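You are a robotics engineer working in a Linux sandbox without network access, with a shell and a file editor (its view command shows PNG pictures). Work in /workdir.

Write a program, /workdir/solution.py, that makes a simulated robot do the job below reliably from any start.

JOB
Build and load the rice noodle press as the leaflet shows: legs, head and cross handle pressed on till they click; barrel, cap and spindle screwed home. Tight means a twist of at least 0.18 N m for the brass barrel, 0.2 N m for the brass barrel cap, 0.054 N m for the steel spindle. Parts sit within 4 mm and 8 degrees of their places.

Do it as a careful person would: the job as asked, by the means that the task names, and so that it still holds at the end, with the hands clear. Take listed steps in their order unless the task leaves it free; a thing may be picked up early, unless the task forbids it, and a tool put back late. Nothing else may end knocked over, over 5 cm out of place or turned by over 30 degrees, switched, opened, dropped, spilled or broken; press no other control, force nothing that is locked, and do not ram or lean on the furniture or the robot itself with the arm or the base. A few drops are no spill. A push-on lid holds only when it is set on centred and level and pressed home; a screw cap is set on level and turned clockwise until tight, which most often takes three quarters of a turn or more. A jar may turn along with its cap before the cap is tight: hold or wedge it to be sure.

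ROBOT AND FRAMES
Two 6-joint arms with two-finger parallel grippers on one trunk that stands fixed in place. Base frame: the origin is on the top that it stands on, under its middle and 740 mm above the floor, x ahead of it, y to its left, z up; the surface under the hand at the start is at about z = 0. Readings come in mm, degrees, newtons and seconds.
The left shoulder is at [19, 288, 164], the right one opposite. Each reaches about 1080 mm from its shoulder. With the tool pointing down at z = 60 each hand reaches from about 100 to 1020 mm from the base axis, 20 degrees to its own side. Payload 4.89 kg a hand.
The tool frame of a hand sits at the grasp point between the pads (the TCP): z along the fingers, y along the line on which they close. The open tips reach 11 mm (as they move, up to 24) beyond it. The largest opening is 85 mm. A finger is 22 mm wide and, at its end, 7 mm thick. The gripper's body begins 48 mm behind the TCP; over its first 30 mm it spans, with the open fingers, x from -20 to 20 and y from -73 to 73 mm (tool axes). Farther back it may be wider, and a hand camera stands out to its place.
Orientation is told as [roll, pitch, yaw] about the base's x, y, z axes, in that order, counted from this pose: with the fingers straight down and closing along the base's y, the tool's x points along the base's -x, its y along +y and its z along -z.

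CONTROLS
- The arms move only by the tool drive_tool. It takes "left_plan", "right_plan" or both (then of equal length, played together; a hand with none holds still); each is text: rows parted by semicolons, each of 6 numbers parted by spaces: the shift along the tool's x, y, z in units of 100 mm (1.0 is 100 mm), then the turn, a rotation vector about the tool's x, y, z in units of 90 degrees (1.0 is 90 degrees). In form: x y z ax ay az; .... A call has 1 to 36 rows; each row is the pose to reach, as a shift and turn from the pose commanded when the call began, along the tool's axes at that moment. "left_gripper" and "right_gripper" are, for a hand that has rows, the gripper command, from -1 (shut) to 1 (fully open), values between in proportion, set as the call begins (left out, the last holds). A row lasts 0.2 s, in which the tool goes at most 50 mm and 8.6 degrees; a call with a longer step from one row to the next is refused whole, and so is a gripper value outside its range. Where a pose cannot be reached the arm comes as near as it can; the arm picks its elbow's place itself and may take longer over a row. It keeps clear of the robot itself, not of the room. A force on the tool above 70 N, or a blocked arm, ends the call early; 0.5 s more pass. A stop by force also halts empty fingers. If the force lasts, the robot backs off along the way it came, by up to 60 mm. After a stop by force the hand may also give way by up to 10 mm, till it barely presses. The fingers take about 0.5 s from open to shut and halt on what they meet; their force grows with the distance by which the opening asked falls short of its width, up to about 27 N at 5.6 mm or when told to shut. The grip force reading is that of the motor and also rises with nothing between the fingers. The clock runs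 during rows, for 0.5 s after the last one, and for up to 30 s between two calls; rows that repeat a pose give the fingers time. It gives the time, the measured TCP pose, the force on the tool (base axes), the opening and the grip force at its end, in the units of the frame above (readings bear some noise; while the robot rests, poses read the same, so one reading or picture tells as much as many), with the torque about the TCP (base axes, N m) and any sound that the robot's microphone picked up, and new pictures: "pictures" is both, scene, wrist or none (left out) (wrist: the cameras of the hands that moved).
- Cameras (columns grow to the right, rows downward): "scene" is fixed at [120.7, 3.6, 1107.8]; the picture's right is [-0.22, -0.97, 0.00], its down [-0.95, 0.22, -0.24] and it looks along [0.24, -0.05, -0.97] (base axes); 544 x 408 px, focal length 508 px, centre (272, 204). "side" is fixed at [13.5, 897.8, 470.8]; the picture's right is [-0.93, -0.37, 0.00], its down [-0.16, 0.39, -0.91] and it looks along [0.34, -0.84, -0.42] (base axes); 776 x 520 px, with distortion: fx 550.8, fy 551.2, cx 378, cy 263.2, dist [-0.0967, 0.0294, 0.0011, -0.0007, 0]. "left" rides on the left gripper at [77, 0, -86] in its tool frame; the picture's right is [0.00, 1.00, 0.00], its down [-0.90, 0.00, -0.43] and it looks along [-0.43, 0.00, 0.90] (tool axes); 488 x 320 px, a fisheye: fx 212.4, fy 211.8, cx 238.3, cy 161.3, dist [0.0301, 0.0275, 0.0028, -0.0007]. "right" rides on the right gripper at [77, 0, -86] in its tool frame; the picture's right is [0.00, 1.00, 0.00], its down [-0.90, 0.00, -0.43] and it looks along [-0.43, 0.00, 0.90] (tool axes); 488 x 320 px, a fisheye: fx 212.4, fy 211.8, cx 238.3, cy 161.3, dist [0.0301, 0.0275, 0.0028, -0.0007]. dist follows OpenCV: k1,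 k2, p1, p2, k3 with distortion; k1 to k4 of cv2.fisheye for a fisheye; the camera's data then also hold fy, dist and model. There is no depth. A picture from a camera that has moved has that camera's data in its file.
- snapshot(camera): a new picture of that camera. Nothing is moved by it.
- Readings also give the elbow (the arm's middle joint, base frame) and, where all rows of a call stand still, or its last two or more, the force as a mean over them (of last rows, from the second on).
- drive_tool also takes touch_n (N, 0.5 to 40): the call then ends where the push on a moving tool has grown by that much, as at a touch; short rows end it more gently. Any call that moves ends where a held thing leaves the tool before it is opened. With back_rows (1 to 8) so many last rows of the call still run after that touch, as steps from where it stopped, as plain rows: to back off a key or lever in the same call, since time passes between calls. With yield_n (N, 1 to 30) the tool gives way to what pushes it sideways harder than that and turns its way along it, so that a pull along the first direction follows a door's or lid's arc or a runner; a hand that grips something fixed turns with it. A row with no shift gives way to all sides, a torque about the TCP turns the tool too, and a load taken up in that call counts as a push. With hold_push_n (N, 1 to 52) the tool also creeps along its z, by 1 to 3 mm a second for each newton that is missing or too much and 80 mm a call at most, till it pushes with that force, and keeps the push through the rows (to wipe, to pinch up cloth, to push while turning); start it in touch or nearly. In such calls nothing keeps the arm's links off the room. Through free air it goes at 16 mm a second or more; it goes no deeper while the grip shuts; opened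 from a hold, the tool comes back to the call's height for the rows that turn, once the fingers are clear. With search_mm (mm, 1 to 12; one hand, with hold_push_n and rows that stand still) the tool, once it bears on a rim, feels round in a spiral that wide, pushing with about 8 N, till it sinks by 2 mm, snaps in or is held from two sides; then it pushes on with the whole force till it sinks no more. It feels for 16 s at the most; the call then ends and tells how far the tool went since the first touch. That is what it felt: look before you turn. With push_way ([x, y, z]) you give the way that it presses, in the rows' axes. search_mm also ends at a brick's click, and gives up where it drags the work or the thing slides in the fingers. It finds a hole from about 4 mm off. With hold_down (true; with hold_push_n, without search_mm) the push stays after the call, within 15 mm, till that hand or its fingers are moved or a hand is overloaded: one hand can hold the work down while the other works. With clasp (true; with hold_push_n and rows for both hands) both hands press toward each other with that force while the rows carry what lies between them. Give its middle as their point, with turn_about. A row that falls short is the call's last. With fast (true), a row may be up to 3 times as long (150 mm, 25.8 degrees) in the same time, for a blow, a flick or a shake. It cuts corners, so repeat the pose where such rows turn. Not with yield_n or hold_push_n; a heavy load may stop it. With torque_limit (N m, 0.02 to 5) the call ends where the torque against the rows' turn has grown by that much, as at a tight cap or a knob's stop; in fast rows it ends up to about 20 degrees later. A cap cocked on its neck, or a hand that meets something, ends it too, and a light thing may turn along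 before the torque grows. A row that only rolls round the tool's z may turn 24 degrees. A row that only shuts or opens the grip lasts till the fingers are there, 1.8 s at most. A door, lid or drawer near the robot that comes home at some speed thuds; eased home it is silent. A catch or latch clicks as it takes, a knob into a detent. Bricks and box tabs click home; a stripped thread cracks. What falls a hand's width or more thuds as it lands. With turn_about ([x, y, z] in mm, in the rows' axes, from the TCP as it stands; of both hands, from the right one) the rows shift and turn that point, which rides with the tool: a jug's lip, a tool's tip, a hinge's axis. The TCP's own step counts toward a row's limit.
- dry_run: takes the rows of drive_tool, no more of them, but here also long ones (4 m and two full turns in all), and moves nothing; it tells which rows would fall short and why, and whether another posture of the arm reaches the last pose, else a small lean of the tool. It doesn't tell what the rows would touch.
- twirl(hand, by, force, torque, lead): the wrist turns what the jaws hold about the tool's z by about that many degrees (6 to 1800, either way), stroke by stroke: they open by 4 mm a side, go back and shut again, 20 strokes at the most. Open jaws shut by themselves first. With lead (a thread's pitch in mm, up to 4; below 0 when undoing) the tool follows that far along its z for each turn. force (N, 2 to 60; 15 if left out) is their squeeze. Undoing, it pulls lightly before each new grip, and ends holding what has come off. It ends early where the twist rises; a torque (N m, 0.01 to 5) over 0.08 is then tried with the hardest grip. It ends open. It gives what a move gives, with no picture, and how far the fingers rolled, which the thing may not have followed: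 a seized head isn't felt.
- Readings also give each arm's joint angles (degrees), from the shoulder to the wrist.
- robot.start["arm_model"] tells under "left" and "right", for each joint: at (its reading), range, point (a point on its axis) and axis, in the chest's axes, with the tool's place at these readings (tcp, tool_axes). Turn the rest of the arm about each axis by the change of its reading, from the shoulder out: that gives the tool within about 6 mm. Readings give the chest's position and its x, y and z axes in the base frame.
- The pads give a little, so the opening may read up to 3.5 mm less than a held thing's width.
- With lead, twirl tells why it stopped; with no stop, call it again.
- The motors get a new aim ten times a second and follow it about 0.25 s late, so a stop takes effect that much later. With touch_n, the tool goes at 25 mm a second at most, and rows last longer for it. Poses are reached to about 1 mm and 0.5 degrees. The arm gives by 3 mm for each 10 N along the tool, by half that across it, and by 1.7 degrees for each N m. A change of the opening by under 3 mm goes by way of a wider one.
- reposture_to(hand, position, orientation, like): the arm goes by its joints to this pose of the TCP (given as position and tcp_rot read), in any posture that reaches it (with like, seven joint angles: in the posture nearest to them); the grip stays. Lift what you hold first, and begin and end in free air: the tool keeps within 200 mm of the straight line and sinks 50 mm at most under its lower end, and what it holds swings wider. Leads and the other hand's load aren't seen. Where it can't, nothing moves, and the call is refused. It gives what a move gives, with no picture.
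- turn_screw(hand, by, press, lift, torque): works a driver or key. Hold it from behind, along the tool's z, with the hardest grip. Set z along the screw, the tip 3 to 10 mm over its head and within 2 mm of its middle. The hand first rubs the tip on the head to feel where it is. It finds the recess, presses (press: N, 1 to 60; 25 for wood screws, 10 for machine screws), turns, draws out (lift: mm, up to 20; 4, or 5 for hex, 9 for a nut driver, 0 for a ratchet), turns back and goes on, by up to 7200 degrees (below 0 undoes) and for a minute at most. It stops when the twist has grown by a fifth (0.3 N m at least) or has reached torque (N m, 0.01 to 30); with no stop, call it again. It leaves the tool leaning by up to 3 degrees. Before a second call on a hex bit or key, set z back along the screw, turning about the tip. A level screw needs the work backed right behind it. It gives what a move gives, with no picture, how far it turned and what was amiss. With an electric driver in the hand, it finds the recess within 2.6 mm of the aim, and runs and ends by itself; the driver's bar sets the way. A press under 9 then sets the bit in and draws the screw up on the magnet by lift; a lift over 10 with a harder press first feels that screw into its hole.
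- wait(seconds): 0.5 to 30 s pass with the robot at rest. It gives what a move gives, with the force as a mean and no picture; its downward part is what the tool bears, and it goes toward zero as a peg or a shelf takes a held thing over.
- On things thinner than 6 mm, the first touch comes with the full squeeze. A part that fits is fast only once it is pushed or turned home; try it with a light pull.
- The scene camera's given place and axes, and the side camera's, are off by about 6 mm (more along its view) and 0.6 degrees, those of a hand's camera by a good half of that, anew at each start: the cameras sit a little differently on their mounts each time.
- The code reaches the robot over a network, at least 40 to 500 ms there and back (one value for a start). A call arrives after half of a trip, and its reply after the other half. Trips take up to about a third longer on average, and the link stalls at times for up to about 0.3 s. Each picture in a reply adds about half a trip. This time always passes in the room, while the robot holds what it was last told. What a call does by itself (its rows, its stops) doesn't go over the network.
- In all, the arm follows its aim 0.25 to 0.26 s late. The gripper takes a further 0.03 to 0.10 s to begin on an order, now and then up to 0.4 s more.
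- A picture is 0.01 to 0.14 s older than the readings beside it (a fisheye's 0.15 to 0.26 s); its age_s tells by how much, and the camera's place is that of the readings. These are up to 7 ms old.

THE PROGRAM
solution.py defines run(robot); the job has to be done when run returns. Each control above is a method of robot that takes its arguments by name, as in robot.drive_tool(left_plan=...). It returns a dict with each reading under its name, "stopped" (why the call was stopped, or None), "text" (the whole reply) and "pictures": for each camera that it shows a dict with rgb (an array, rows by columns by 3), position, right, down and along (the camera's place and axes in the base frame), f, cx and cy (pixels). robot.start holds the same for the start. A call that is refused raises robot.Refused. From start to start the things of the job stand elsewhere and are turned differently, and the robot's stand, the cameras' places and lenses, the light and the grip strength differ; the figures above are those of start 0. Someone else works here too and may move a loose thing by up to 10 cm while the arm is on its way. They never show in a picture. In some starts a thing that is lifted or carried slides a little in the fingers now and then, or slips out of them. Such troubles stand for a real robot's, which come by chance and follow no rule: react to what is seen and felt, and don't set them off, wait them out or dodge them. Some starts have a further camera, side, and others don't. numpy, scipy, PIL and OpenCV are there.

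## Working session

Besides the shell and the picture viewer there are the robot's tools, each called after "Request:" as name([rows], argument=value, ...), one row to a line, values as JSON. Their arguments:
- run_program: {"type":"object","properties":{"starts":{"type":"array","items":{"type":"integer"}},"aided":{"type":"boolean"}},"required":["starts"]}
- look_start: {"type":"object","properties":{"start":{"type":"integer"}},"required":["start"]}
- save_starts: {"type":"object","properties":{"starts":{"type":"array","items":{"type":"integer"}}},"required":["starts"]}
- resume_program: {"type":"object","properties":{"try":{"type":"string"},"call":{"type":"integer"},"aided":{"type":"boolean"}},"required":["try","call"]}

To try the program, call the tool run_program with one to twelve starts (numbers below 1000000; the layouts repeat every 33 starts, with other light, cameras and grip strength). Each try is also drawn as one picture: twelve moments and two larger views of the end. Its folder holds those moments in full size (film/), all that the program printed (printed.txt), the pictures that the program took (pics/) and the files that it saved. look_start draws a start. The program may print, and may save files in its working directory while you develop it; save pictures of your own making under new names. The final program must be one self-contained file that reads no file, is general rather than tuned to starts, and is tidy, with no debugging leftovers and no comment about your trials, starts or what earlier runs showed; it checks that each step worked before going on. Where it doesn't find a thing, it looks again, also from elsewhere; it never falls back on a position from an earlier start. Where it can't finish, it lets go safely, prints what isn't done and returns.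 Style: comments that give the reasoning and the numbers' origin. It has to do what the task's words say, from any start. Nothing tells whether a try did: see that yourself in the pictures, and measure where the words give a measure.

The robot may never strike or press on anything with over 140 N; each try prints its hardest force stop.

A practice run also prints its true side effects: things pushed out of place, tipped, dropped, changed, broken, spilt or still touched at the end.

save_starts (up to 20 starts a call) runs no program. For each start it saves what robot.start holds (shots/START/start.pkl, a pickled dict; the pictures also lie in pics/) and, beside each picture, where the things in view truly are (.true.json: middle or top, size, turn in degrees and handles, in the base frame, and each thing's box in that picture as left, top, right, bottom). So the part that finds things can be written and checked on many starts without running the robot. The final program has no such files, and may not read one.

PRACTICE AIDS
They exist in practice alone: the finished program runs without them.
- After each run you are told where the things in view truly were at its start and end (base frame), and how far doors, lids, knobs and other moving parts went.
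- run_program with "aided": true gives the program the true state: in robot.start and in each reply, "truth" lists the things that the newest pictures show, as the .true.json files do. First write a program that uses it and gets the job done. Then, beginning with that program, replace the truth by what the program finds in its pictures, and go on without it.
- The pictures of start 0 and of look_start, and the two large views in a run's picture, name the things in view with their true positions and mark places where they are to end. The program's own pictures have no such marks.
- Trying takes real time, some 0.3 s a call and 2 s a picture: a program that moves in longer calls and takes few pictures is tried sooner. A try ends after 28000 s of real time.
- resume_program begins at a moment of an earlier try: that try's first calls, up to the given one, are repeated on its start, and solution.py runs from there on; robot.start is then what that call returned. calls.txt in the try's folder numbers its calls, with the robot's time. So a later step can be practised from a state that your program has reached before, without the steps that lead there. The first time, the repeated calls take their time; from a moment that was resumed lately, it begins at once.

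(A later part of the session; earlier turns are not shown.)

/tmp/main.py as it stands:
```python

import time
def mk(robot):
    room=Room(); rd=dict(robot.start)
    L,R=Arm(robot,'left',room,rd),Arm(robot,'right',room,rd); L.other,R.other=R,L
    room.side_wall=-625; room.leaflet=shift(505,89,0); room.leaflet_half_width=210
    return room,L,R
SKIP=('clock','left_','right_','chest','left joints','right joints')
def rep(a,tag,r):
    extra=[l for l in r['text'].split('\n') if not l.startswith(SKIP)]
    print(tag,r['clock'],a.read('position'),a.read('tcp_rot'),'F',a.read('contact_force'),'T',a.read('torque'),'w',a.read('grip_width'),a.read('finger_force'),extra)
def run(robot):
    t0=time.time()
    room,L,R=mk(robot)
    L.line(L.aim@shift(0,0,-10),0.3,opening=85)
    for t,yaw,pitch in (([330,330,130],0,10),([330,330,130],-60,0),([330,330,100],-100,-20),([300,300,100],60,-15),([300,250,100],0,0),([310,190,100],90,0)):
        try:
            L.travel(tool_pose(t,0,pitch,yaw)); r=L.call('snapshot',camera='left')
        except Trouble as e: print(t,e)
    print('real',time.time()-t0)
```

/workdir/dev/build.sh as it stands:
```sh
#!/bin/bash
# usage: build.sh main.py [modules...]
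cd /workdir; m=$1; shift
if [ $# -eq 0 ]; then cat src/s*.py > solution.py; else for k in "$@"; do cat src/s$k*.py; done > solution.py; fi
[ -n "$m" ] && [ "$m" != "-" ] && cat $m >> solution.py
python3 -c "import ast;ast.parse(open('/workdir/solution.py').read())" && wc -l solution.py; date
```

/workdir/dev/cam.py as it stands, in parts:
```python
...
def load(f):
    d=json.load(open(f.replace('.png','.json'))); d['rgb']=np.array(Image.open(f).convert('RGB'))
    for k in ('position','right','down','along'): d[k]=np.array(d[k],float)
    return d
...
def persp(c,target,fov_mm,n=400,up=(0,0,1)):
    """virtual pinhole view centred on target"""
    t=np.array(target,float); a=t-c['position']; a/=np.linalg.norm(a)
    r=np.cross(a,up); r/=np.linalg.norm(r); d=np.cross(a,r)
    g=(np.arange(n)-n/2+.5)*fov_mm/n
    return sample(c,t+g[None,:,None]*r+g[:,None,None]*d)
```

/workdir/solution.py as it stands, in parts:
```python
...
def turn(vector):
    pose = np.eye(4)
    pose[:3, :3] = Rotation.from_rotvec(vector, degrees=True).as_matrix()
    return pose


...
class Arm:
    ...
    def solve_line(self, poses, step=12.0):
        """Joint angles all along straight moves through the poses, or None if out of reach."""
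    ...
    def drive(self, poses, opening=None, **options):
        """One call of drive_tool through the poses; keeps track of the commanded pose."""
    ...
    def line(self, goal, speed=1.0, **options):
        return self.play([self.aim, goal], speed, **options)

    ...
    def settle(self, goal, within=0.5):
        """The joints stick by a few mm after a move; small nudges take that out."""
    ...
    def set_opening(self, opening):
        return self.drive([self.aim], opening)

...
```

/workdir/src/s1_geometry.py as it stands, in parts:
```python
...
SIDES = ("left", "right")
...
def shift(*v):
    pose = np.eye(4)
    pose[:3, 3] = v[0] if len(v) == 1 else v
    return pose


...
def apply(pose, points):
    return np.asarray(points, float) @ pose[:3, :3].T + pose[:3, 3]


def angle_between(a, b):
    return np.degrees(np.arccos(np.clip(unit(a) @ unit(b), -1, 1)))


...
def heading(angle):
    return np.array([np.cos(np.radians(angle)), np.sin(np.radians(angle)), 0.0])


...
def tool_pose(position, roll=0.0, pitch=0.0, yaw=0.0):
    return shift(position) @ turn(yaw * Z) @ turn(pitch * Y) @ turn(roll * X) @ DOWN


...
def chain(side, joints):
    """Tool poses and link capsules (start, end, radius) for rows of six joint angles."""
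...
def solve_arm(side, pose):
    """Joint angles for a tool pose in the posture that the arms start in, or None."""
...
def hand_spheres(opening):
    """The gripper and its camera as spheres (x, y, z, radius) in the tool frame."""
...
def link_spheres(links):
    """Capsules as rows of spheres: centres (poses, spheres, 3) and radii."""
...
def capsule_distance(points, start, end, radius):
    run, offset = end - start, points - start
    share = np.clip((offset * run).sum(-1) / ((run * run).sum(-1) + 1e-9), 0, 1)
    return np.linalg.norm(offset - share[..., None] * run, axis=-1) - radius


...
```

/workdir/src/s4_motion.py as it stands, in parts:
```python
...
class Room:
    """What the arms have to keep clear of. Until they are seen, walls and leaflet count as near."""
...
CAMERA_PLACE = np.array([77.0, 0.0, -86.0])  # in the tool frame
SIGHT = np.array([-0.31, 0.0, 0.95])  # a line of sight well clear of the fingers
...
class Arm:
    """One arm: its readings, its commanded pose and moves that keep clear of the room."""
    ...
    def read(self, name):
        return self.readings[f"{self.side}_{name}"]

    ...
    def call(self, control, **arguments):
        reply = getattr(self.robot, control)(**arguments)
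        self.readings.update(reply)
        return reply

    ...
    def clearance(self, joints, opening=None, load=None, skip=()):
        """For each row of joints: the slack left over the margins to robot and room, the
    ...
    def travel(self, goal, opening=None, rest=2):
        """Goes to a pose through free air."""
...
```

View /workdir/start0/pics/000_scene.png

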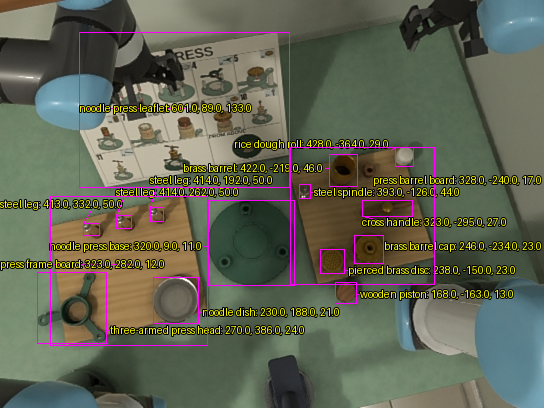

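```bash
cd /workdir; cat > dev/pre.py <<'EOF'

import time
SKIP=('clock','left_','right_','chest','left joints','right joints')
class Logged:
    def __init__(s,robot):
        s.r=robot; s.start=robot.start; s.Refused=robot.Refused; s.f=open('log.txt','w'); s.n=0
    def __getattr__(s,name):
        def f(**a):
            s.n+=1
            short={k:(f'{v.count(";")+1}r[{v.split(";")[-1].strip()}]' if k.endswith('_plan') else v) for k,v in a.items()}
            try: r=getattr(s.r,name)(**a)
            except Exception as e:
                s.f.write(f'#{s.n} {name} {short} REFUSED {e}\n'); s.f.flush(); raise
            sides=[x for x in SIDES if x+'_plan' in a or a.get('hand')==x]
            extra=[l for l in r.get('text','').split('\n') if not l.startswith(SKIP)]
            s.f.write(f'#{s.n} t={r.get("clock")} {name} {short}\n')
            for x in sides:
                if x+'_position' in r: s.f.write(f'    {x} {r[x+"_position"]} {r[x+"_tcp_rot"]} F{r[x+"_contact_force"]} T{r[x+"_torque"]} w{r[x+"_grip_width"]} g{r[x+"_finger_force"]}\n')
            if extra: s.f.write(f'    >> {extra}\n')
            s.f.flush(); return r
        return f
def mk(robot):
    robot=Logged(robot)
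    room=Room(); rd=dict(robot.start)
    L,R=Arm(robot,'left',room,rd),Arm(robot,'right',room,rd); L.other,R.other=R,L
    room.side_wall=-625; room.leaflet=shift(505,89,0); room.leaflet_half_width=210
    return room,L,R
def rep(a,tag,r):
    extra=[l for l in r['text'].split('\n') if not l.startswith(SKIP)]
    print(tag,a.robot.n,a.read('position'),a.read('tcp_rot'),'F',a.read('contact_force'),'T',a.read('torque'),'w',a.read('grip_width'),extra or '')
EOF
cat > dev/main_mech3.py <<'EOF'
import pickle
def run(robot):
    room,L,R=mk(robot)
    data=[]
    def snap(a,tag):
        r=a.call('snapshot',camera=a.side)
        data.append(dict(side=a.side,tag=tag,pic=r['pictures'][a.side],tool=a.pose,opening=a.opening))
    def near(a,tag,c,az,el,dist):
        # camera looks at c from azimuth az, elevation el
        pitch=90-el-18
        T=tool_pose(np.zeros(3),0,-pitch,az+180) if False else None
        best=None
        for yaw in (az,az+180):
            for p in (90-el-18,-(90-el)-18,90-el+18,-(90-el)+18):
                T=tool_pose(np.zeros(3),0,p,yaw); s=T[:3,:3]@SIGHT
                want=-(heading(az)*np.cos(np.radians(el))+Z*np.sin(np.radians(el)))
                if angle_between(s,want)<3:
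                    T[:3,3]=np.array(c)-dist*s-T[:3,:3]@CAMERA_PLACE
                    q=solve_arm(a.side,T)
                    if q is not None and a.clearance(q[None])[0][0]>0 and (best is None or abs(p)<best[0]): best=(abs(p),T)
        if best is None: print('no',tag,az,el); return
        try: a.travel(best[1]); snap(a,tag)
        except Trouble as e: print(tag,e)
    for az,el in ((180,45),(90,55),(0,70),(-90,60)):
        near(L,'dish',(230,188,21),az,el,190)
    L.travel(tool_pose([420,400,260]))
    for tag,c in (('spindle',(393,-126,44)),('barrel',(422,-219,46)),('handle',(323,-295,27)),('cap',(246,-234,23)),('disc',(238,-150,23)),('piston',(168,-163,13))):
        for az,el in ((180,45),(90,45),(-90,50),(0,75)):
            near(R,tag,np.array(c)+0.,az,el,215)
    pickle.dump(data,open('data.pkl','wb'))
EOF
python3 - <<'EOF'
import pickle,sys,numpy as np
sys.path.insert(0,'/workdir/dev')
from cam import *
from PIL import Image
import glob
# gather close-ups of each part from the dataset
names=['noodle dish','steel spindle','brass barrel','brass barrel cap','wooden piston','cross handle','pierced brass disc','three-armed press head']
for n in names:
    c=[]
    for f in sorted(glob.glob('/workdir/runs/011_*/data.pkl')):
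        for d in pickle.load(open(f,'rb')):
            for t in d['truth'] or []:
                if t['name']==n:
                    v=np.array(t['centre'])-d['pic']['position']; dist=np.linalg.norm(v); el=np.degrees(np.arcsin(-v[2]/dist))
                    if v@d['pic']['along']/dist>0.8: c.append((dist,el,f[-16:-9],d['tag']))
    c.sort(key=lambda x:x[0]+x[1]*2)
    print(n,[(round(a),round(b),f) for a,b,f,_ in c[:5]])
EOF
```

```text
noodle dish [(204, 41, 'start49'), (204, 42, 'start55'), (205, 42, 'start34'), (205, 42, 'start57'), (205, 42, 'start41')]
steel spindle [(167, 44, 'start49'), (171, 47, 'start41'), (163, 58, 'start44'), (204, 42, 'start44'), (205, 42, 'start49')]
brass barrel [(214, 31, 'start53'), (203, 42, 'start55'), (204, 42, 'start41'), (204, 42, 'start44'), (205, 42, 'start34')]
brass barrel cap [(178, 54, 'start44'), (205, 42, 'start34'), (205, 42, 'start41'), (205, 42, 'start57'), (206, 42, 'start49')]
wooden piston [(203, 42, 'start53'), (203, 42, 'start53'), (204, 42, 'start34'), (205, 42, 'start34'), (204, 42, 'start44')]
cross handle [(149, 65, 'start44'), (172, 54, 'start57'), (175, 53, 'start55'), (156, 63, 'start57'), (236, 36, 'start55')]
pierced brass disc [(156, 59, 'start44'), (178, 48, 'start34'), (149, 63, 'start34'), (204, 41, 'start44'), (195, 46, 'start40')]
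three-armed press head [(205, 41, 'start53'), (204, 42, 'start40'), (204, 42, 'start49'), (205, 42, 'start57'), (206, 42, 'start41')]
```

```bash
cd /workdir; cat > dev/crops.py <<'EOF'
import pickle,sys,numpy as np,glob
sys.path.insert(0,'/workdir/dev')
from cam import *
from PIL import Image
names=sys.argv[2].split(',')
rows=[]
D={f:pickle.load(open(f,'rb')) for f in sorted(glob.glob('/workdir/runs/011_*/data.pkl'))}
for n in names:
    c=[]
    for f in D:
        for d in D[f]:
            for t in d['truth'] or []:
                if t['name']==n:
                    v=np.array(t['centre'])-d['pic']['position']; dist=np.linalg.norm(v); el=np.degrees(np.arcsin(-v[2]/dist))
                    if v@d['pic']['along']/dist>0.8: c.append((dist+2*el,d,t))
    c.sort(key=lambda x:x[0])
    rows.append(np.hstack([persp(d['pic'],t['centre'],max(t['size'])*1.45,300) for _,d,t in c[:5]]))
Image.fromarray(np.vstack(rows)).save(sys.argv[1])
EOF
python3 dev/crops.py /tmp/a.png "noodle dish,steel spindle,brass barrel,brass barrel cap"
```

```text
(no output)
```

View /tmp/a.png

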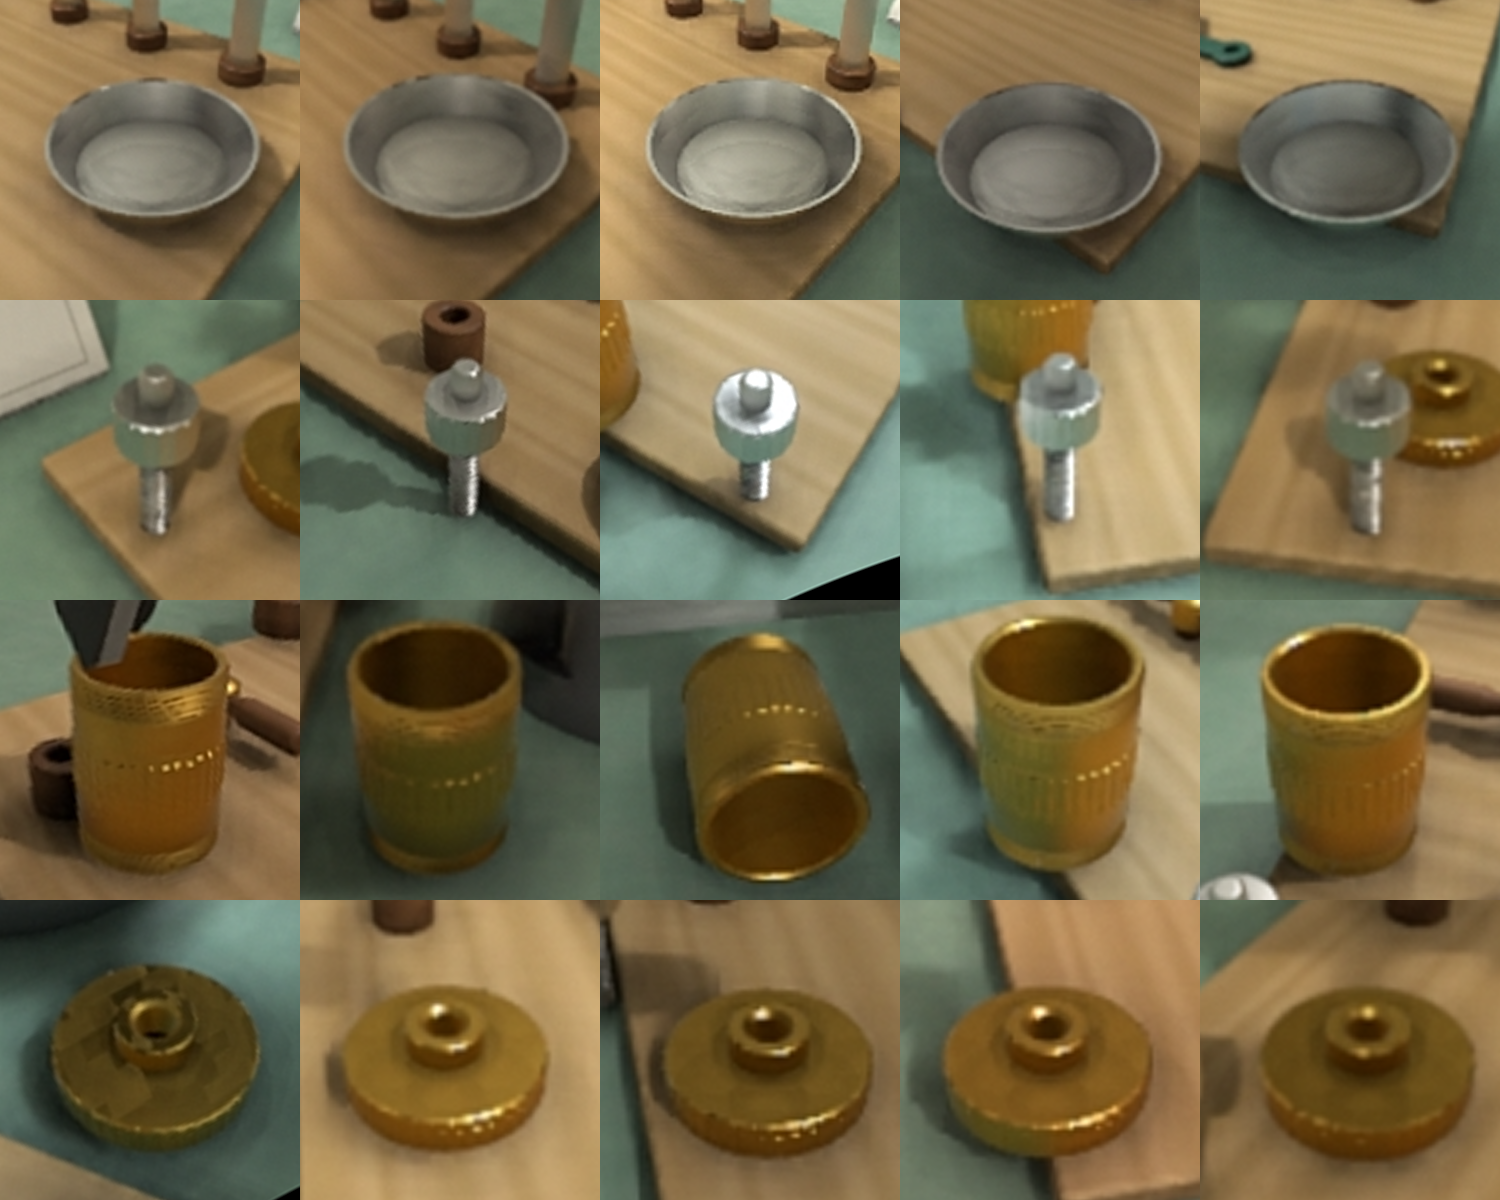

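```bash
cd /workdir; cat > dev/main_mech3.py <<'EOF'
B=np.array([320.,9,0])
def go(a,T,op=None):
    a.travel(T,opening=op); a.settle(T)
def run(robot):
    room,L,R=mk(robot)
    legs=[(414,192),(414,262),(413,332)]
    for k,(x,y) in enumerate(legs):
        go(L,tool_pose([x,y,130]),45)
        L.line(tool_pose([x,y,74]),0.4); L.settle(tool_pose([x,y,74])); L.set_opening(0)
        L.line(tool_pose([x,y,150]),0.4)
        s=B+72*heading(-3+120*k)
        L.travel(tool_pose(s+150*Z)); L.line(tool_pose(s+88*Z),0.5); L.settle(tool_pose(s+88*Z))
        r=L.line(tool_pose(s+66*Z),0.1,touch_n=12); rep(L,'touch',r)
        if 'snap' not in r['text']:
            r=L.drive([L.aim]*3,hold_push_n=18,search_mm=4); rep(L,'search',r)
        L.set_opening(45); L.line(tool_pose(s+150*Z),0.5)
    # dish: pinch from direction az
    az=57; D=np.array([230,188,12.])
    def pinch(c,lift=0):
        T=tool_pose([0,0,0],0,0,az-90)@turn(-30*X)
        if T[:3,2]@heading(az)>0: T=tool_pose([0,0,0],0,0,az-90)@turn(30*X)
        T[:3,3]=c+heading(az)*44.5+Z*18+T[:3,2]*(10-24)+Z*lift
        return T
    T=pinch(D)
    L.travel(shift(0,0,100)@T,opening=16); L.line(T@shift(0,0,-25),0.5); L.settle(T@shift(0,0,-25))
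    r=L.line(T,0.2,touch_n=4); rep(L,'dish down',r)
    r=L.set_opening(0); rep(L,'dish grip',r)
    r=L.line(shift(0,0,110)@T,0.3,pictures='both'); rep(L,'dish up',r)
    P=pinch(B+11*Z)
    L.travel(shift(0,0,110)@P); L.line(shift(0,0,15)@P,0.4); L.settle(shift(0,0,15)@P)
    R.travel(tool_pose([330,-170,140],0,25,-90)); R.call('snapshot',camera='right')
    r=L.line(shift(0,0,-8)@P,0.1,touch_n=3); rep(L,'dish touch',r)
    r=L.set_opening(16); rep(L,'dish open',r)
    L.line(L.aim@shift(0,0,-25),0.3); L.line(shift(0,0,100)@L.aim,0.5); R.call('snapshot',camera='right')
    # head
    H=np.array([270,386,12.])-18*heading(-28)
    T=tool_pose(H+Z*(10+15),0,0,-28)
    go(L,shift(0,0,100)@T,80); L.line(T,0.4); L.settle(T); r=L.set_opening(0); rep(L,'head grip',r)
    L.line(shift(0,0,130)@T,0.3,pictures='wrist')
    P=tool_pose(B+Z*(84+25),0,0,-3)
    L.travel(shift(0,0,40)@P); L.line(shift(0,0,6)@P,0.3); L.settle(shift(0,0,6)@P); R.call('snapshot',camera='right')
    r=L.line(shift(0,0,-15)@P,0.05,touch_n=5,pictures='wrist'); rep(L,'head touch',r); R.call('snapshot',camera='right')
EOF
dev/build.sh dev/pre.py 1 4; cat dev/main_mech3.py >> solution.py
```

```text
507 solution.py
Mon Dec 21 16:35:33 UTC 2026
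```

Request:
run_program(starts=[0])

```text
start 0: the program crashed; ended at 124 s after 76 calls; force stops 0; side effects: none; picture: runs/012_start0/film.png
truly, at the start (base frame, mm): noodle press base middle [320.0, 9.0, 11.0], turned -93.0 degrees; noodle dish middle [230.0, 188.0, 21.0], turned -143.0 degrees; pierced brass disc middle [238.0, -150.0, 23.0], turned -90.0 degrees; rice dough roll middle [428.0, -364.0, 29.0], turned -73.0 degrees; wooden piston middle [168.0, -163.0, 13.0], turned 173.0 degrees; steel leg middle [413.0, 332.0, 50.0], turned -89.0 degrees; steel leg middle [414.0, 262.0, 50.0], turned -89.0 degrees; steel leg middle [414.0, 192.0, 50.0], turned -89.0 degrees; three-armed press head middle [270.0, 386.0, 24.0], turned -118.0 degrees; brass barrel middle [422.0, -219.0, 46.0], turned 165.0 degrees; brass barrel cap middle [246.0, -234.0, 23.0], turned -135.0 degrees; steel spindle middle [393.0, -126.0, 44.0], turned 117.0 degrees; cross handle middle [323.0, -295.0, 27.0], turned -90.0 degrees; noodle press leaflet middle [601.0, 89.0, 133.0], turned -92.0 degrees; press barrel board middle [328.0, -240.0, 17.0], turned -90.0 degrees; press frame board middle [323.0, 282.0, 12.0], turned -89.0 degrees
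truly, at the end (base frame, mm): noodle press base middle [319.0, 9.0, 11.0], turned -93.0 degrees; noodle dish middle [320.0, 10.0, 19.0], turned -144.0 degrees; pierced brass disc middle [238.0, -150.0, 23.0], turned -90.0 degrees; rice dough roll middle [428.0, -364.0, 29.0], turned -73.0 degrees; wooden piston middle [168.0, -163.0, 13.0], turned 173.0 degrees; steel leg middle [280.0, -51.0, 47.0], turned -90.0 degrees; steel leg middle [286.0, 73.0, 47.0], turned -89.0 degrees; steel leg middle [391.0, 5.0, 47.0], turned -89.0 degrees; three-armed press head middle [270.0, 386.0, 24.0], turned -118.0 degrees; brass barrel middle [422.0, -219.0, 46.0], turned 165.0 degrees; brass barrel cap middle [246.0, -234.0, 23.0], turned -135.0 degrees; steel spindle middle [393.0, -126.0, 44.0], turned 117.0 degrees; cross handle middle [323.0, -295.0, 27.0], turned -90.0 degrees; press barrel board middle [328.0, -240.0, 17.0], turned -90.0 degrees; press frame board middle [323.0, 282.0, 12.0], turned -89.0 degrees; red tape gun middle [271.0, 718.0, 29.0], turned 0.0 degrees
touch 17 [391.8, 5.4, 70.7] [0.0, -0.1, 0.1] F [0.8, 0.1, 1.2] T [0.02, -0.06, 0.0] w 16.9 ['heard: snap', "stopped in row 9 (left hand): the force on the tool changed by as much as was asked; the commanded pose now lies on the row's line, as far along as the tool got"]
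touch 35 [287.6, 72.9, 70.4] [-0.1, -0.1, 0.1] F [-0.7, 0.0, 0.9] T [-0.01, -0.01, -0.01] w 16.7 ['heard: snap', "stopped in row 8 (left hand): the force on the tool changed by as much as was asked; the commanded pose now lies on the row's line, as far along as the tool got"]
touch 53 [280.6, -51.1, 71.3] [0.0, -0.1, 0.1] F [0.8, -1.2, -1.8] T [0.01, -0.04, 0.02] w 16.7 ['heard: snap', "stopped in row 7 (left hand): the force on the tool changed by as much as was asked; the commanded pose now lies on the row's line, as far along as the tool got"]
dish down 61 [258.7, 232.1, 42.3] [-29.9, -0.2, -33.3] F [-0.2, 0.6, 0.1] T [-0.02, -0.05, -0.02] w 15.8 
dish grip 62 [258.7, 232.1, 42.8] [-30.2, 0.5, -33.3] F [-1.4, -0.5, 2.2] T [0.01, 0.06, -0.01] w 4.0 
dish up 63 [258.8, 231.0, 152.1] [-30.0, 0.3, -33.3] F [0.0, -0.4, 0.0] T [0.01, -0.06, 0.0] w 4.0 
dish touch 70 [348.2, 52.3, 41.6] [-30.2, -0.2, -33.1] F [-0.1, 0.9, 0.5] T [0.04, -0.02, -0.02] w 4.0 ["stopped in row 6 (left hand): the force on the tool changed by as much as was asked; the commanded pose now lies on the row's line, as far along as the tool got"]
dish open 71 [348.2, 52.3, 41.7] [-30.2, -0.2, -33.1] F [0.4, 0.0, -0.4] T [-0.01, -0.04, 0.0] w 16.0 
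Traceback (most recent call last):
  File "solution.py", line 545, in run
    go(L,shift(0,0,100)@T,80); L.line(T,0.4); L.settle(T); r=L.set_opening(0); rep(L,'head grip',r)
    ~~^^^^^^^^^^^^^^^^^^^^^^^
  File "solution.py", line 510, in go
    a.travel(T,opening=op); a.settle(T)
    ~~~~~~~~^^^^^^^^^^^^^^
  File "solution.py", line 436, in travel
    raise Trouble(f"the {self.side} arm is stopped on its way")
<run_path>.Trouble: the left arm is stopped on its way
```

```bash
cd /workdir; tail -12 runs/012_start0/log.txt | cut -c1-700; ls runs/012_start0/pics
```

```text
#72 t=117.8 drive_tool {'left_plan': '6r[0.00000 -0.00000 -0.25000 0.00000 0.00000 0.00000]'}
    left [355.5, 62.5, 64.0] [-30.2, -0.2, -33.1] F[-0.2, -0.2, -0.4] T[-0.03, -0.01, 0.01] w16.0 g0.1
#73 t=120.2 drive_tool {'left_plan': '8r[-0.00349 -0.50302 -0.86427 0.00000 0.00000 0.00000]'}
    left [354.5, 63.2, 164.0] [-30.2, -0.2, -33.1] F[0.5, 0.6, -0.3] T[-0.01, 0.02, 0.0] w16.0 g0.0
#74 t=None snapshot {'camera': 'right'}
    >> ['taken']
#75 t=123.4 drive_tool {'left_plan': '13r[2.65687 2.05161 -0.90157 -0.33543 -0.01277 -0.05593]', 'left_gripper': 0.8823529411764706}
    left [268.8, 380.0, 146.7] [-1.9, -2.2, -28.3] F[0.2, 0.4, 0.1] T[-0.02, -0.03, 0.03] w80.4 g0.1
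    >> ['stops so far: 1', "stopped in row 11 (left hand): the arm was blocked (arm near the robot's body); the commanded pose is now the measured one"]
#76 t=124.3 drive_tool {'left_plan': '4r[0.20145 0.06051 0.08737 -0.02117 0.02439 -0.00374]', 'left_gripper': 0.8823529411764706}
    left [264.6, 384.5, 144.0] [-1.6, -1.6, -28.3] F[0.9, 0.8, -0.5] T[0.0, 0.0, -0.03] w80.4 g0.0
    >> ["left hand out of reach, approached as far as the arm can: row 1 (row 1: the arm would meet the robot's body; short by 6.0 mm and 1.0 degrees)", 'stops so far: 1']
000_left.json
000_left.png
000_right.json
000_right.png
000_scene.json
000_scene.png
000_side.json
000_side.png
079_left.json
079_left.png
079_scene.json
079_scene.png
087_right.json
087_right.png
093_right.json
093_right.png
```

```bash
cd /workdir; cat src/s1*.py src/s4*.py > /tmp/m.py; cat > /tmp/t.py <<'EOF'
import sys; sys.path.insert(0,'/tmp')
from m import *
def pairs(side,T,op):
    q=solve_arm(side,T); print(np.round(q,1))
    tool,links=chain(side,q); c,r=link_spheres(links[2:]); h=hand_spheres(op); hc=apply(tool[0],h[:,:3])
    for i,(a,b,ra) in enumerate(links[:6]):
        out=[]
        for j,(a2,b2,r2) in enumerate(links):
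            if j>i+1 and j>4:
                p=np.linspace(a2[0],b2[0],30); out.append((j,int((capsule_distance(p,a[0],b[0],ra)-r2).min())))
        d=capsule_distance(hc,a[0],b[0],ra)-h[:,3]
        print(i,out,'hand',int(d.min()),h[d.argmin()].round())
pairs('left',tool_pose([264.6,384.5,144.0],-1.6,-1.6,-28.3),80)
pairs('left',tool_pose([254,394.5,137.0],0,0,-28),80)
EOF
python3 /tmp/t.py; python3 - <<'EOF'
import json
c=json.load(open('/workdir/runs/012_start0/pics/000_left.json')); print(c)
EOF
```

```text
[-33.7 -52.5 147.7  94.6  87.8 -62.1]
0 [(5, 250), (6, 248), (7, 271), (8, 192)] hand 141 [  8. -44.   9.   4.]
1 [(5, 107), (6, 107), (7, 145), (8, 115)] hand 64 [  80.    0. -100.   21.]
2 [(5, 129), (6, 127), (7, 125), (8, 75)] hand 31 [  5. -52. -42.  14.]
3 [(5, 39), (6, 115), (7, 109), (8, 83)] hand 41 [  5. -52. -42.  14.]
4 [(6, 292), (7, 283), (8, 391)] hand 408 [  80.    0. -100.   21.]
5 [(7, 45), (8, 79)] hand 108 [  80.    0. -100.   21.]
[-35.7 -55.1 149.2  94.2  90.  -63.7]
0 [(5, 241), (6, 239), (7, 262), (8, 180)] hand 126 [  8. -44.   9.   4.]
1 [(5, 97), (6, 97), (7, 136), (8, 104)] hand 53 [  80.    0. -100.   21.]
2 [(5, 119), (6, 117), (7, 115), (8, 63)] hand 20 [  5. -52. -42.  14.]
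3 [(5, 39), (6, 106), (7, 100), (8, 72)] hand 29 [  5. -52. -42.  14.]
4 [(6, 292), (7, 283), (8, 392)] hand 408 [  80.    0. -100.   21.]
5 [(7, 45), (8, 79)] hand 104 [  80.    0. -100.   21.]
{'position': [469.6, 128.2, 411.7], 'right': [-0.0011, 1.0, -0.0014], 'down': [0.903, 0.0015, 0.4296], 'along': [0.4296, -0.0008, -0.903], 'f': 212.4, 'cx': 238.3, 'cy': 161.3, 'fy': 211.8, 'dist': [0.0301, 0.0275, 0.0028, -0.0007], 'model': 'fisheye', 'age_s': 0.219}
```

```bash
cd /workdir; sed -i 's/^SELF_MARGIN = 33.0 .*/SELF_MARGIN = 37.0  # the controller halts the hand up to 35 mm off its own shoulder/' src/s4_motion.py; grep -n "11[0-9]\.[0-9] s\|12[0-9]\.[0-9] s" runs/012_start0/calls.txt; cat > dev/main_mech3.py <<'EOF'
B=np.array([319.3,9,0])
def go(a,T,op=None):
    a.travel(T,opening=op); a.settle(T)
def run(robot):
    room,L,R=mk(robot)
    L.travel(tool_pose([520,620,300]))
    # head
    H=np.array([270,386,12.])-18*heading(-28)
    T=tool_pose(H+Z*(10+19),0,0,-28)
    go(R,shift(0,0,100)@T,80); R.line(T,0.4); R.settle(T); r=R.set_opening(0); rep(R,'head grip',r)
    R.line(shift(0,0,130)@T,0.3,pictures='wrist')
    P=tool_pose(B+Z*(84+29),0,0,-3)
    R.travel(shift(0,0,40)@P); R.line(shift(0,0,4)@P,0.3); R.settle(shift(0,0,4)@P)
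    L.travel(tool_pose([330,190,150],0,45,-90)); L.call('snapshot',camera='left')
    r=R.line(shift(0,0,-20)@P,0.05,touch_n=5,pictures='wrist'); rep(R,'head touch',r); L.call('snapshot',camera='left')
    r=R.drive([R.aim]*8,hold_push_n=18,pictures='wrist'); rep(R,'head push',r); L.call('snapshot',camera='left')
EOF
dev/build.sh dev/pre.py 1 4; cat dev/main_mech3.py >> solution.py
```

```text
68:68 112.5 s drive_tool
69:69 112.7 s snapshot
70:70 114.8 s drive_tool
71:71 115.9 s drive_tool
72:72 117.8 s drive_tool
73:73 120.2 s drive_tool
74:74 120.4 s snapshot
75:75 123.4 s drive_tool
76:76 124.3 s drive_tool
507 solution.py
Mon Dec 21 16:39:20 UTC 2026
```

Request:
resume_program(try="012_start0", call=74)

```text
start 0: the program crashed; ended at 128 s after 3 calls; force stops 0; side effects: none; picture: runs/013_start0/film.png
truly, at the start (base frame, mm): noodle press base middle [320.0, 9.0, 11.0], turned -93.0 degrees; noodle dish middle [230.0, 188.0, 21.0], turned -143.0 degrees; pierced brass disc middle [238.0, -150.0, 23.0], turned -90.0 degrees; rice dough roll middle [428.0, -364.0, 29.0], turned -73.0 degrees; wooden piston middle [168.0, -163.0, 13.0], turned 173.0 degrees; steel leg middle [413.0, 332.0, 50.0], turned -89.0 degrees; steel leg middle [414.0, 262.0, 50.0], turned -89.0 degrees; steel leg middle [414.0, 192.0, 50.0], turned -89.0 degrees; three-armed press head middle [270.0, 386.0, 24.0], turned -118.0 degrees; brass barrel middle [422.0, -219.0, 46.0], turned 165.0 degrees; brass barrel cap middle [246.0, -234.0, 23.0], turned -135.0 degrees; steel spindle middle [393.0, -126.0, 44.0], turned 117.0 degrees; cross handle middle [323.0, -295.0, 27.0], turned -90.0 degrees; noodle press leaflet middle [601.0, 89.0, 133.0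], turned -92.0 degrees; press barrel board middle [328.0, -240.0, 17.0], turned -90.0 degrees; press frame board middle [323.0, 282.0, 12.0], turned -89.0 degrees
truly, at the end (base frame, mm): noodle press base middle [319.0, 9.0, 11.0], turned -93.0 degrees; noodle dish middle [321.0, 9.0, 19.0], turned -143.0 degrees; pierced brass disc middle [238.0, -150.0, 23.0], turned -90.0 degrees; rice dough roll middle [428.0, -364.0, 29.0], turned -73.0 degrees; wooden piston middle [168.0, -163.0, 13.0], turned 173.0 degrees; steel leg middle [280.0, -51.0, 47.0], turned -89.0 degrees; steel leg middle [286.0, 73.0, 47.0], turned -89.0 degrees; steel leg middle [391.0, 6.0, 47.0], turned -89.0 degrees; three-armed press head middle [270.0, 386.0, 24.0], turned -118.0 degrees; brass barrel middle [422.0, -219.0, 46.0], turned 165.0 degrees; brass barrel cap middle [246.0, -234.0, 23.0], turned -135.0 degrees; steel spindle middle [393.0, -126.0, 44.0], turned 117.0 degrees; cross handle middle [323.0, -295.0, 27.0], turned -90.0 degrees; press frame board middle [323.0, 281.0, 12.0], turned -89.0 degrees; red tape gun middle [271.0, 718.0, 29.0], turned 0.0 degrees; carton leaflet middle [616.0, 978.0, 133.0], turned -90.0 degrees
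Traceback (most recent call last):
  File "solution.py", line 517, in run
    go(R,shift(0,0,100)@T,80); R.line(T,0.4); R.settle(T); r=R.set_opening(0); rep(R,'head grip',r)
    ~~^^^^^^^^^^^^^^^^^^^^^^^
  File "solution.py", line 510, in go
    a.travel(T,opening=op); a.settle(T)
    ~~~~~~~~^^^^^^^^^^^^^^
  File "solution.py", line 436, in travel
    raise Trouble(f"the {self.side} arm is stopped on its way")
<run_path>.Trouble: the right arm is stopped on its way
```

```bash
cd /workdir; tail -12 runs/013_start0/log.txt | cut -c1-700
```

```text
#1 t=123.2 drive_tool {'left_plan': '19r[1.64376 4.14732 -3.95067 -0.32512 -0.09600 -0.35702]'}
    left [520.0, 620.0, 299.2] [0.1, 0.0, 0.0] F[-0.6, -1.0, 0.1] T[0.01, 0.0, -0.04] w15.9 g0.0
#2 t=127.4 drive_tool {'right_plan': '20r[5.13244 -0.76840 2.35304 0.14873 -0.24828 -0.68070]', 'right_gripper': 0.8823529411764706}
    right [275.6, 376.8, 151.6] [0.1, 0.6, -29.9] F[0.2, 0.7, 0.2] T[0.0, 0.01, -0.01] w80.1 g0.1
    >> ['right hand out of reach, approached as far as the arm can: row 17 (row 17: the arm would meet the other arm; short by 19.0 mm and 1.0 degrees)']
#3 t=128.3 drive_tool {'right_plan': '5r[0.27318 0.04568 0.10895 0.00122 -0.00665 -0.02112]', 'right_gripper': 0.8823529411764706}
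    right [274.1, 377.7, 150.6] [0.2, 0.7, -30.0] F[0.4, -0.2, 0.3] T[0.02, -0.02, -0.01] w80.1 g0.1
    >> ['right hand out of reach, approached as far as the arm can: row 1 (row 1: the arm would meet the other arm; short by 7.0 mm and 0.0 degrees)']
```

```bash
cd /workdir; cat > dev/main_mech3.py <<'EOF'
B=np.array([319.3,9,0])
def go(a,T,op=None):
    a.travel(T,opening=op); a.settle(T)
def run(robot):
    room,L,R=mk(robot)
    H=shift(np.array([270,386,12.])-18*heading(-28))@turn(-28*Z)
    C=[]
    for yaw in range(0,360,10):
        for tilt in (0,10,-10,20,-20,30,-30):
            G=tool_pose([0,0,0],0,tilt,yaw); G[:3,3]=Z*(10+abs(np.sin(np.radians(tilt)))*11)-G[:3,2]*19
            q=L.solve_line([shift(0,0,100)@H@G,H@G])
            if q is not None:
                s=L.clearance(q,76)[0].min()
                if s>0: C.append((abs(tilt)-min(s,10)*.1,yaw,tilt,s,G))
    C.sort(key=lambda c:c[0]); print([c[1:4] for c in C[:3]]); G=C[0][4]; T=H@G
    go(L,shift(0,0,100)@T,76); L.line(T,0.4); L.settle(T); r=L.set_opening(0); rep(L,'head grip',r)
    L.line(shift(0,0,130)@T,0.3,pictures='wrist')
    P=min((shift(B+Z*84)@turn((-3+120*k)*Z)@G for k in range(3)),key=lambda P:abs(solve_arm('left',P)[5]) if solve_arm('left',P) is not None else 999)
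    L.travel(shift(0,0,40)@P); L.line(shift(0,0,4)@P,0.3); L.settle(shift(0,0,4)@P)
    R.travel(tool_pose([330,-190,150],0,45,90)); R.call('snapshot',camera='right')
    r=L.line(shift(0,0,-20)@P,0.05,touch_n=5,pictures='wrist'); rep(L,'head touch',r); R.call('snapshot',camera='right')
    r=L.drive([L.aim]*8,hold_push_n=18,push_way=list(-L.aim[2,:3]),pictures='wrist'); rep(L,'head push',r); R.call('snapshot',camera='right')
EOF
dev/build.sh dev/pre.py 1 4; cat dev/main_mech3.py >> solution.py
```

```text
507 solution.py
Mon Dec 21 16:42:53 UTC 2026
```

Request:
resume_program(try="012_start0", call=74)

```text
start 0: the program crashed; ended at 154 s after 20 calls; force stops 0; side effects: np head is still touched; picture: runs/014_start0/film.png
truly, at the start (base frame, mm): noodle press base middle [320.0, 9.0, 11.0], turned -93.0 degrees; noodle dish middle [230.0, 188.0, 21.0], turned -143.0 degrees; pierced brass disc middle [238.0, -150.0, 23.0], turned -90.0 degrees; rice dough roll middle [428.0, -364.0, 29.0], turned -73.0 degrees; wooden piston middle [168.0, -163.0, 13.0], turned 173.0 degrees; steel leg middle [413.0, 332.0, 50.0], turned -89.0 degrees; steel leg middle [414.0, 262.0, 50.0], turned -89.0 degrees; steel leg middle [414.0, 192.0, 50.0], turned -89.0 degrees; three-armed press head middle [270.0, 386.0, 24.0], turned -118.0 degrees; brass barrel middle [422.0, -219.0, 46.0], turned 165.0 degrees; brass barrel cap middle [246.0, -234.0, 23.0], turned -135.0 degrees; steel spindle middle [393.0, -126.0, 44.0], turned 117.0 degrees; cross handle middle [323.0, -295.0, 27.0], turned -90.0 degrees; noodle press leaflet middle [601.0, 89.0, 133.0], turned -92.0 degrees; press barrel board middle [328.0, -240.0, 17.0], turned -90.0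 degrees; press frame board middle [323.0, 282.0, 12.0], turned -89.0 degrees
truly, at the end (base frame, mm): noodle press base middle [319.0, 9.0, 11.0], turned -93.0 degrees; noodle dish middle [321.0, 9.0, 19.0], turned -143.0 degrees; pierced brass disc middle [238.0, -150.0, 23.0], turned -90.0 degrees; rice dough roll middle [428.0, -364.0, 29.0], turned -73.0 degrees; wooden piston middle [168.0, -163.0, 13.0], turned 173.0 degrees; steel leg middle [280.0, -51.0, 47.0], turned -89.0 degrees; steel leg middle [286.0, 73.0, 47.0], turned -89.0 degrees; steel leg middle [391.0, 6.0, 47.0], turned -89.0 degrees; three-armed press head middle [336.0, 7.0, 99.0], turned -93.0 degrees; brass barrel middle [422.0, -219.0, 46.0], turned 165.0 degrees; brass barrel cap middle [246.0, -234.0, 23.0], turned -135.0 degrees; steel spindle middle [393.0, -126.0, 44.0], turned 117.0 degrees; cross handle middle [323.0, -295.0, 27.0], turned -90.0 degrees; press barrel board middle [328.0, -240.0, 17.0], turned -90.0 degrees; noodle press leaflet middle [601.0, 89.0, 133.0], turned -92.0 degrees; press frame board middle [323.0, 281.0, 12.0], turned -89.0 degrees
[(0, 20, np.float64(38.040159228011504)), (10, 20, np.float64(31.51996472814895)), (20, 20, np.float64(24.72377836747654))]
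head grip 11 [260.2, 390.9, 44.5] [0.0, 20.1, -27.9] F [0.1, -0.1, -0.6] T [0.05, -0.03, 0.0] w 60.4 
Traceback (most recent call last):
  File "solution.py", line 527, in run
    R.travel(tool_pose([330,-190,150],0,45,90)); R.call('snapshot',camera='right')
    ~~~~~~~~^^^^^^^^^^^^^^^^^^^^^^^^^^^^^^^^^^^
  File "solution.py", line 436, in travel
    raise Trouble(f"the {self.side} arm is stopped on its way")
<run_path>.Trouble: the right arm is stopped on its way
```

```bash
cd /workdir; tail -12 runs/014_start0/log.txt | cut -c1-400; tail -8 runs/014_start0/calls.txt
```

```text
#16 t=146.2 drive_tool {'left_plan': '1r[0.00182 -0.00665 -0.00170 0.00000 0.00000 0.00000]'}
    left [326.0, 9.6, 119.4] [0.0, 20.0, -3.0] F[0.6, -0.2, -2.8] T[-0.03, -0.03, 0.02] w60.4 g26.7
#17 t=147.2 drive_tool {'left_plan': '1r[0.00158 -0.00665 -0.00104 0.00000 0.00000 0.00000]'}
    left [326.3, 8.3, 119.5] [0.0, 20.0, -3.0] F[-0.3, 0.0, -3.7] T[0.0, -0.03, -0.01] w60.4 g27.4
#18 t=148.1 drive_tool {'left_plan': '1r[0.00376 0.00233 0.00050 0.00000 0.00000 0.00000]'}
    left [324.9, 7.5, 119.7] [0.0, 20.0, -3.1] F[1.1, -0.7, -2.7] T[-0.03, -0.03, 0.01] w60.4 g26.8
#19 t=153.1 drive_tool {'right_plan': '23r[-0.20682 -0.03916 -0.15784 1.02999 -0.05927 -1.57496]'}
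    right [314.0, -201.8, 134.2] [-14.2, 31.1, 49.9] F[-0.4, -0.1, 0.4] T[0.01, 0.01, 0.02] w85.2 g0.0
    >> ['right hand out of reach, approached as far as the arm can: row 21 (row 21: the arm would meet the other arm; short by 5.0 mm and 8.0 degrees)']
#20 t=154.2 drive_tool {'right_plan': '9r[-0.08392 -0.10265 -0.21658 0.12222 0.10280 -0.36492]'}
    right [313.9, -201.8, 134.1] [-14.2, 31.1, 49.9] F[0.0, 0.5, 0.0] T[0.02, 0.0, -0.02] w85.2 g0.1
    >> ['right hand out of reach, approached as far as the arm can: row 2 (row 2: the arm would meet the other arm; short by 6.0 mm and 8.0 degrees)']
87 142.3 s drive_tool
88 144.4 s drive_tool
89 145.3 s drive_tool
90 146.2 s drive_tool
91 147.2 s drive_tool
92 148.1 s drive_tool
93 153.1 s drive_tool
94 154.2 s drive_tool
```

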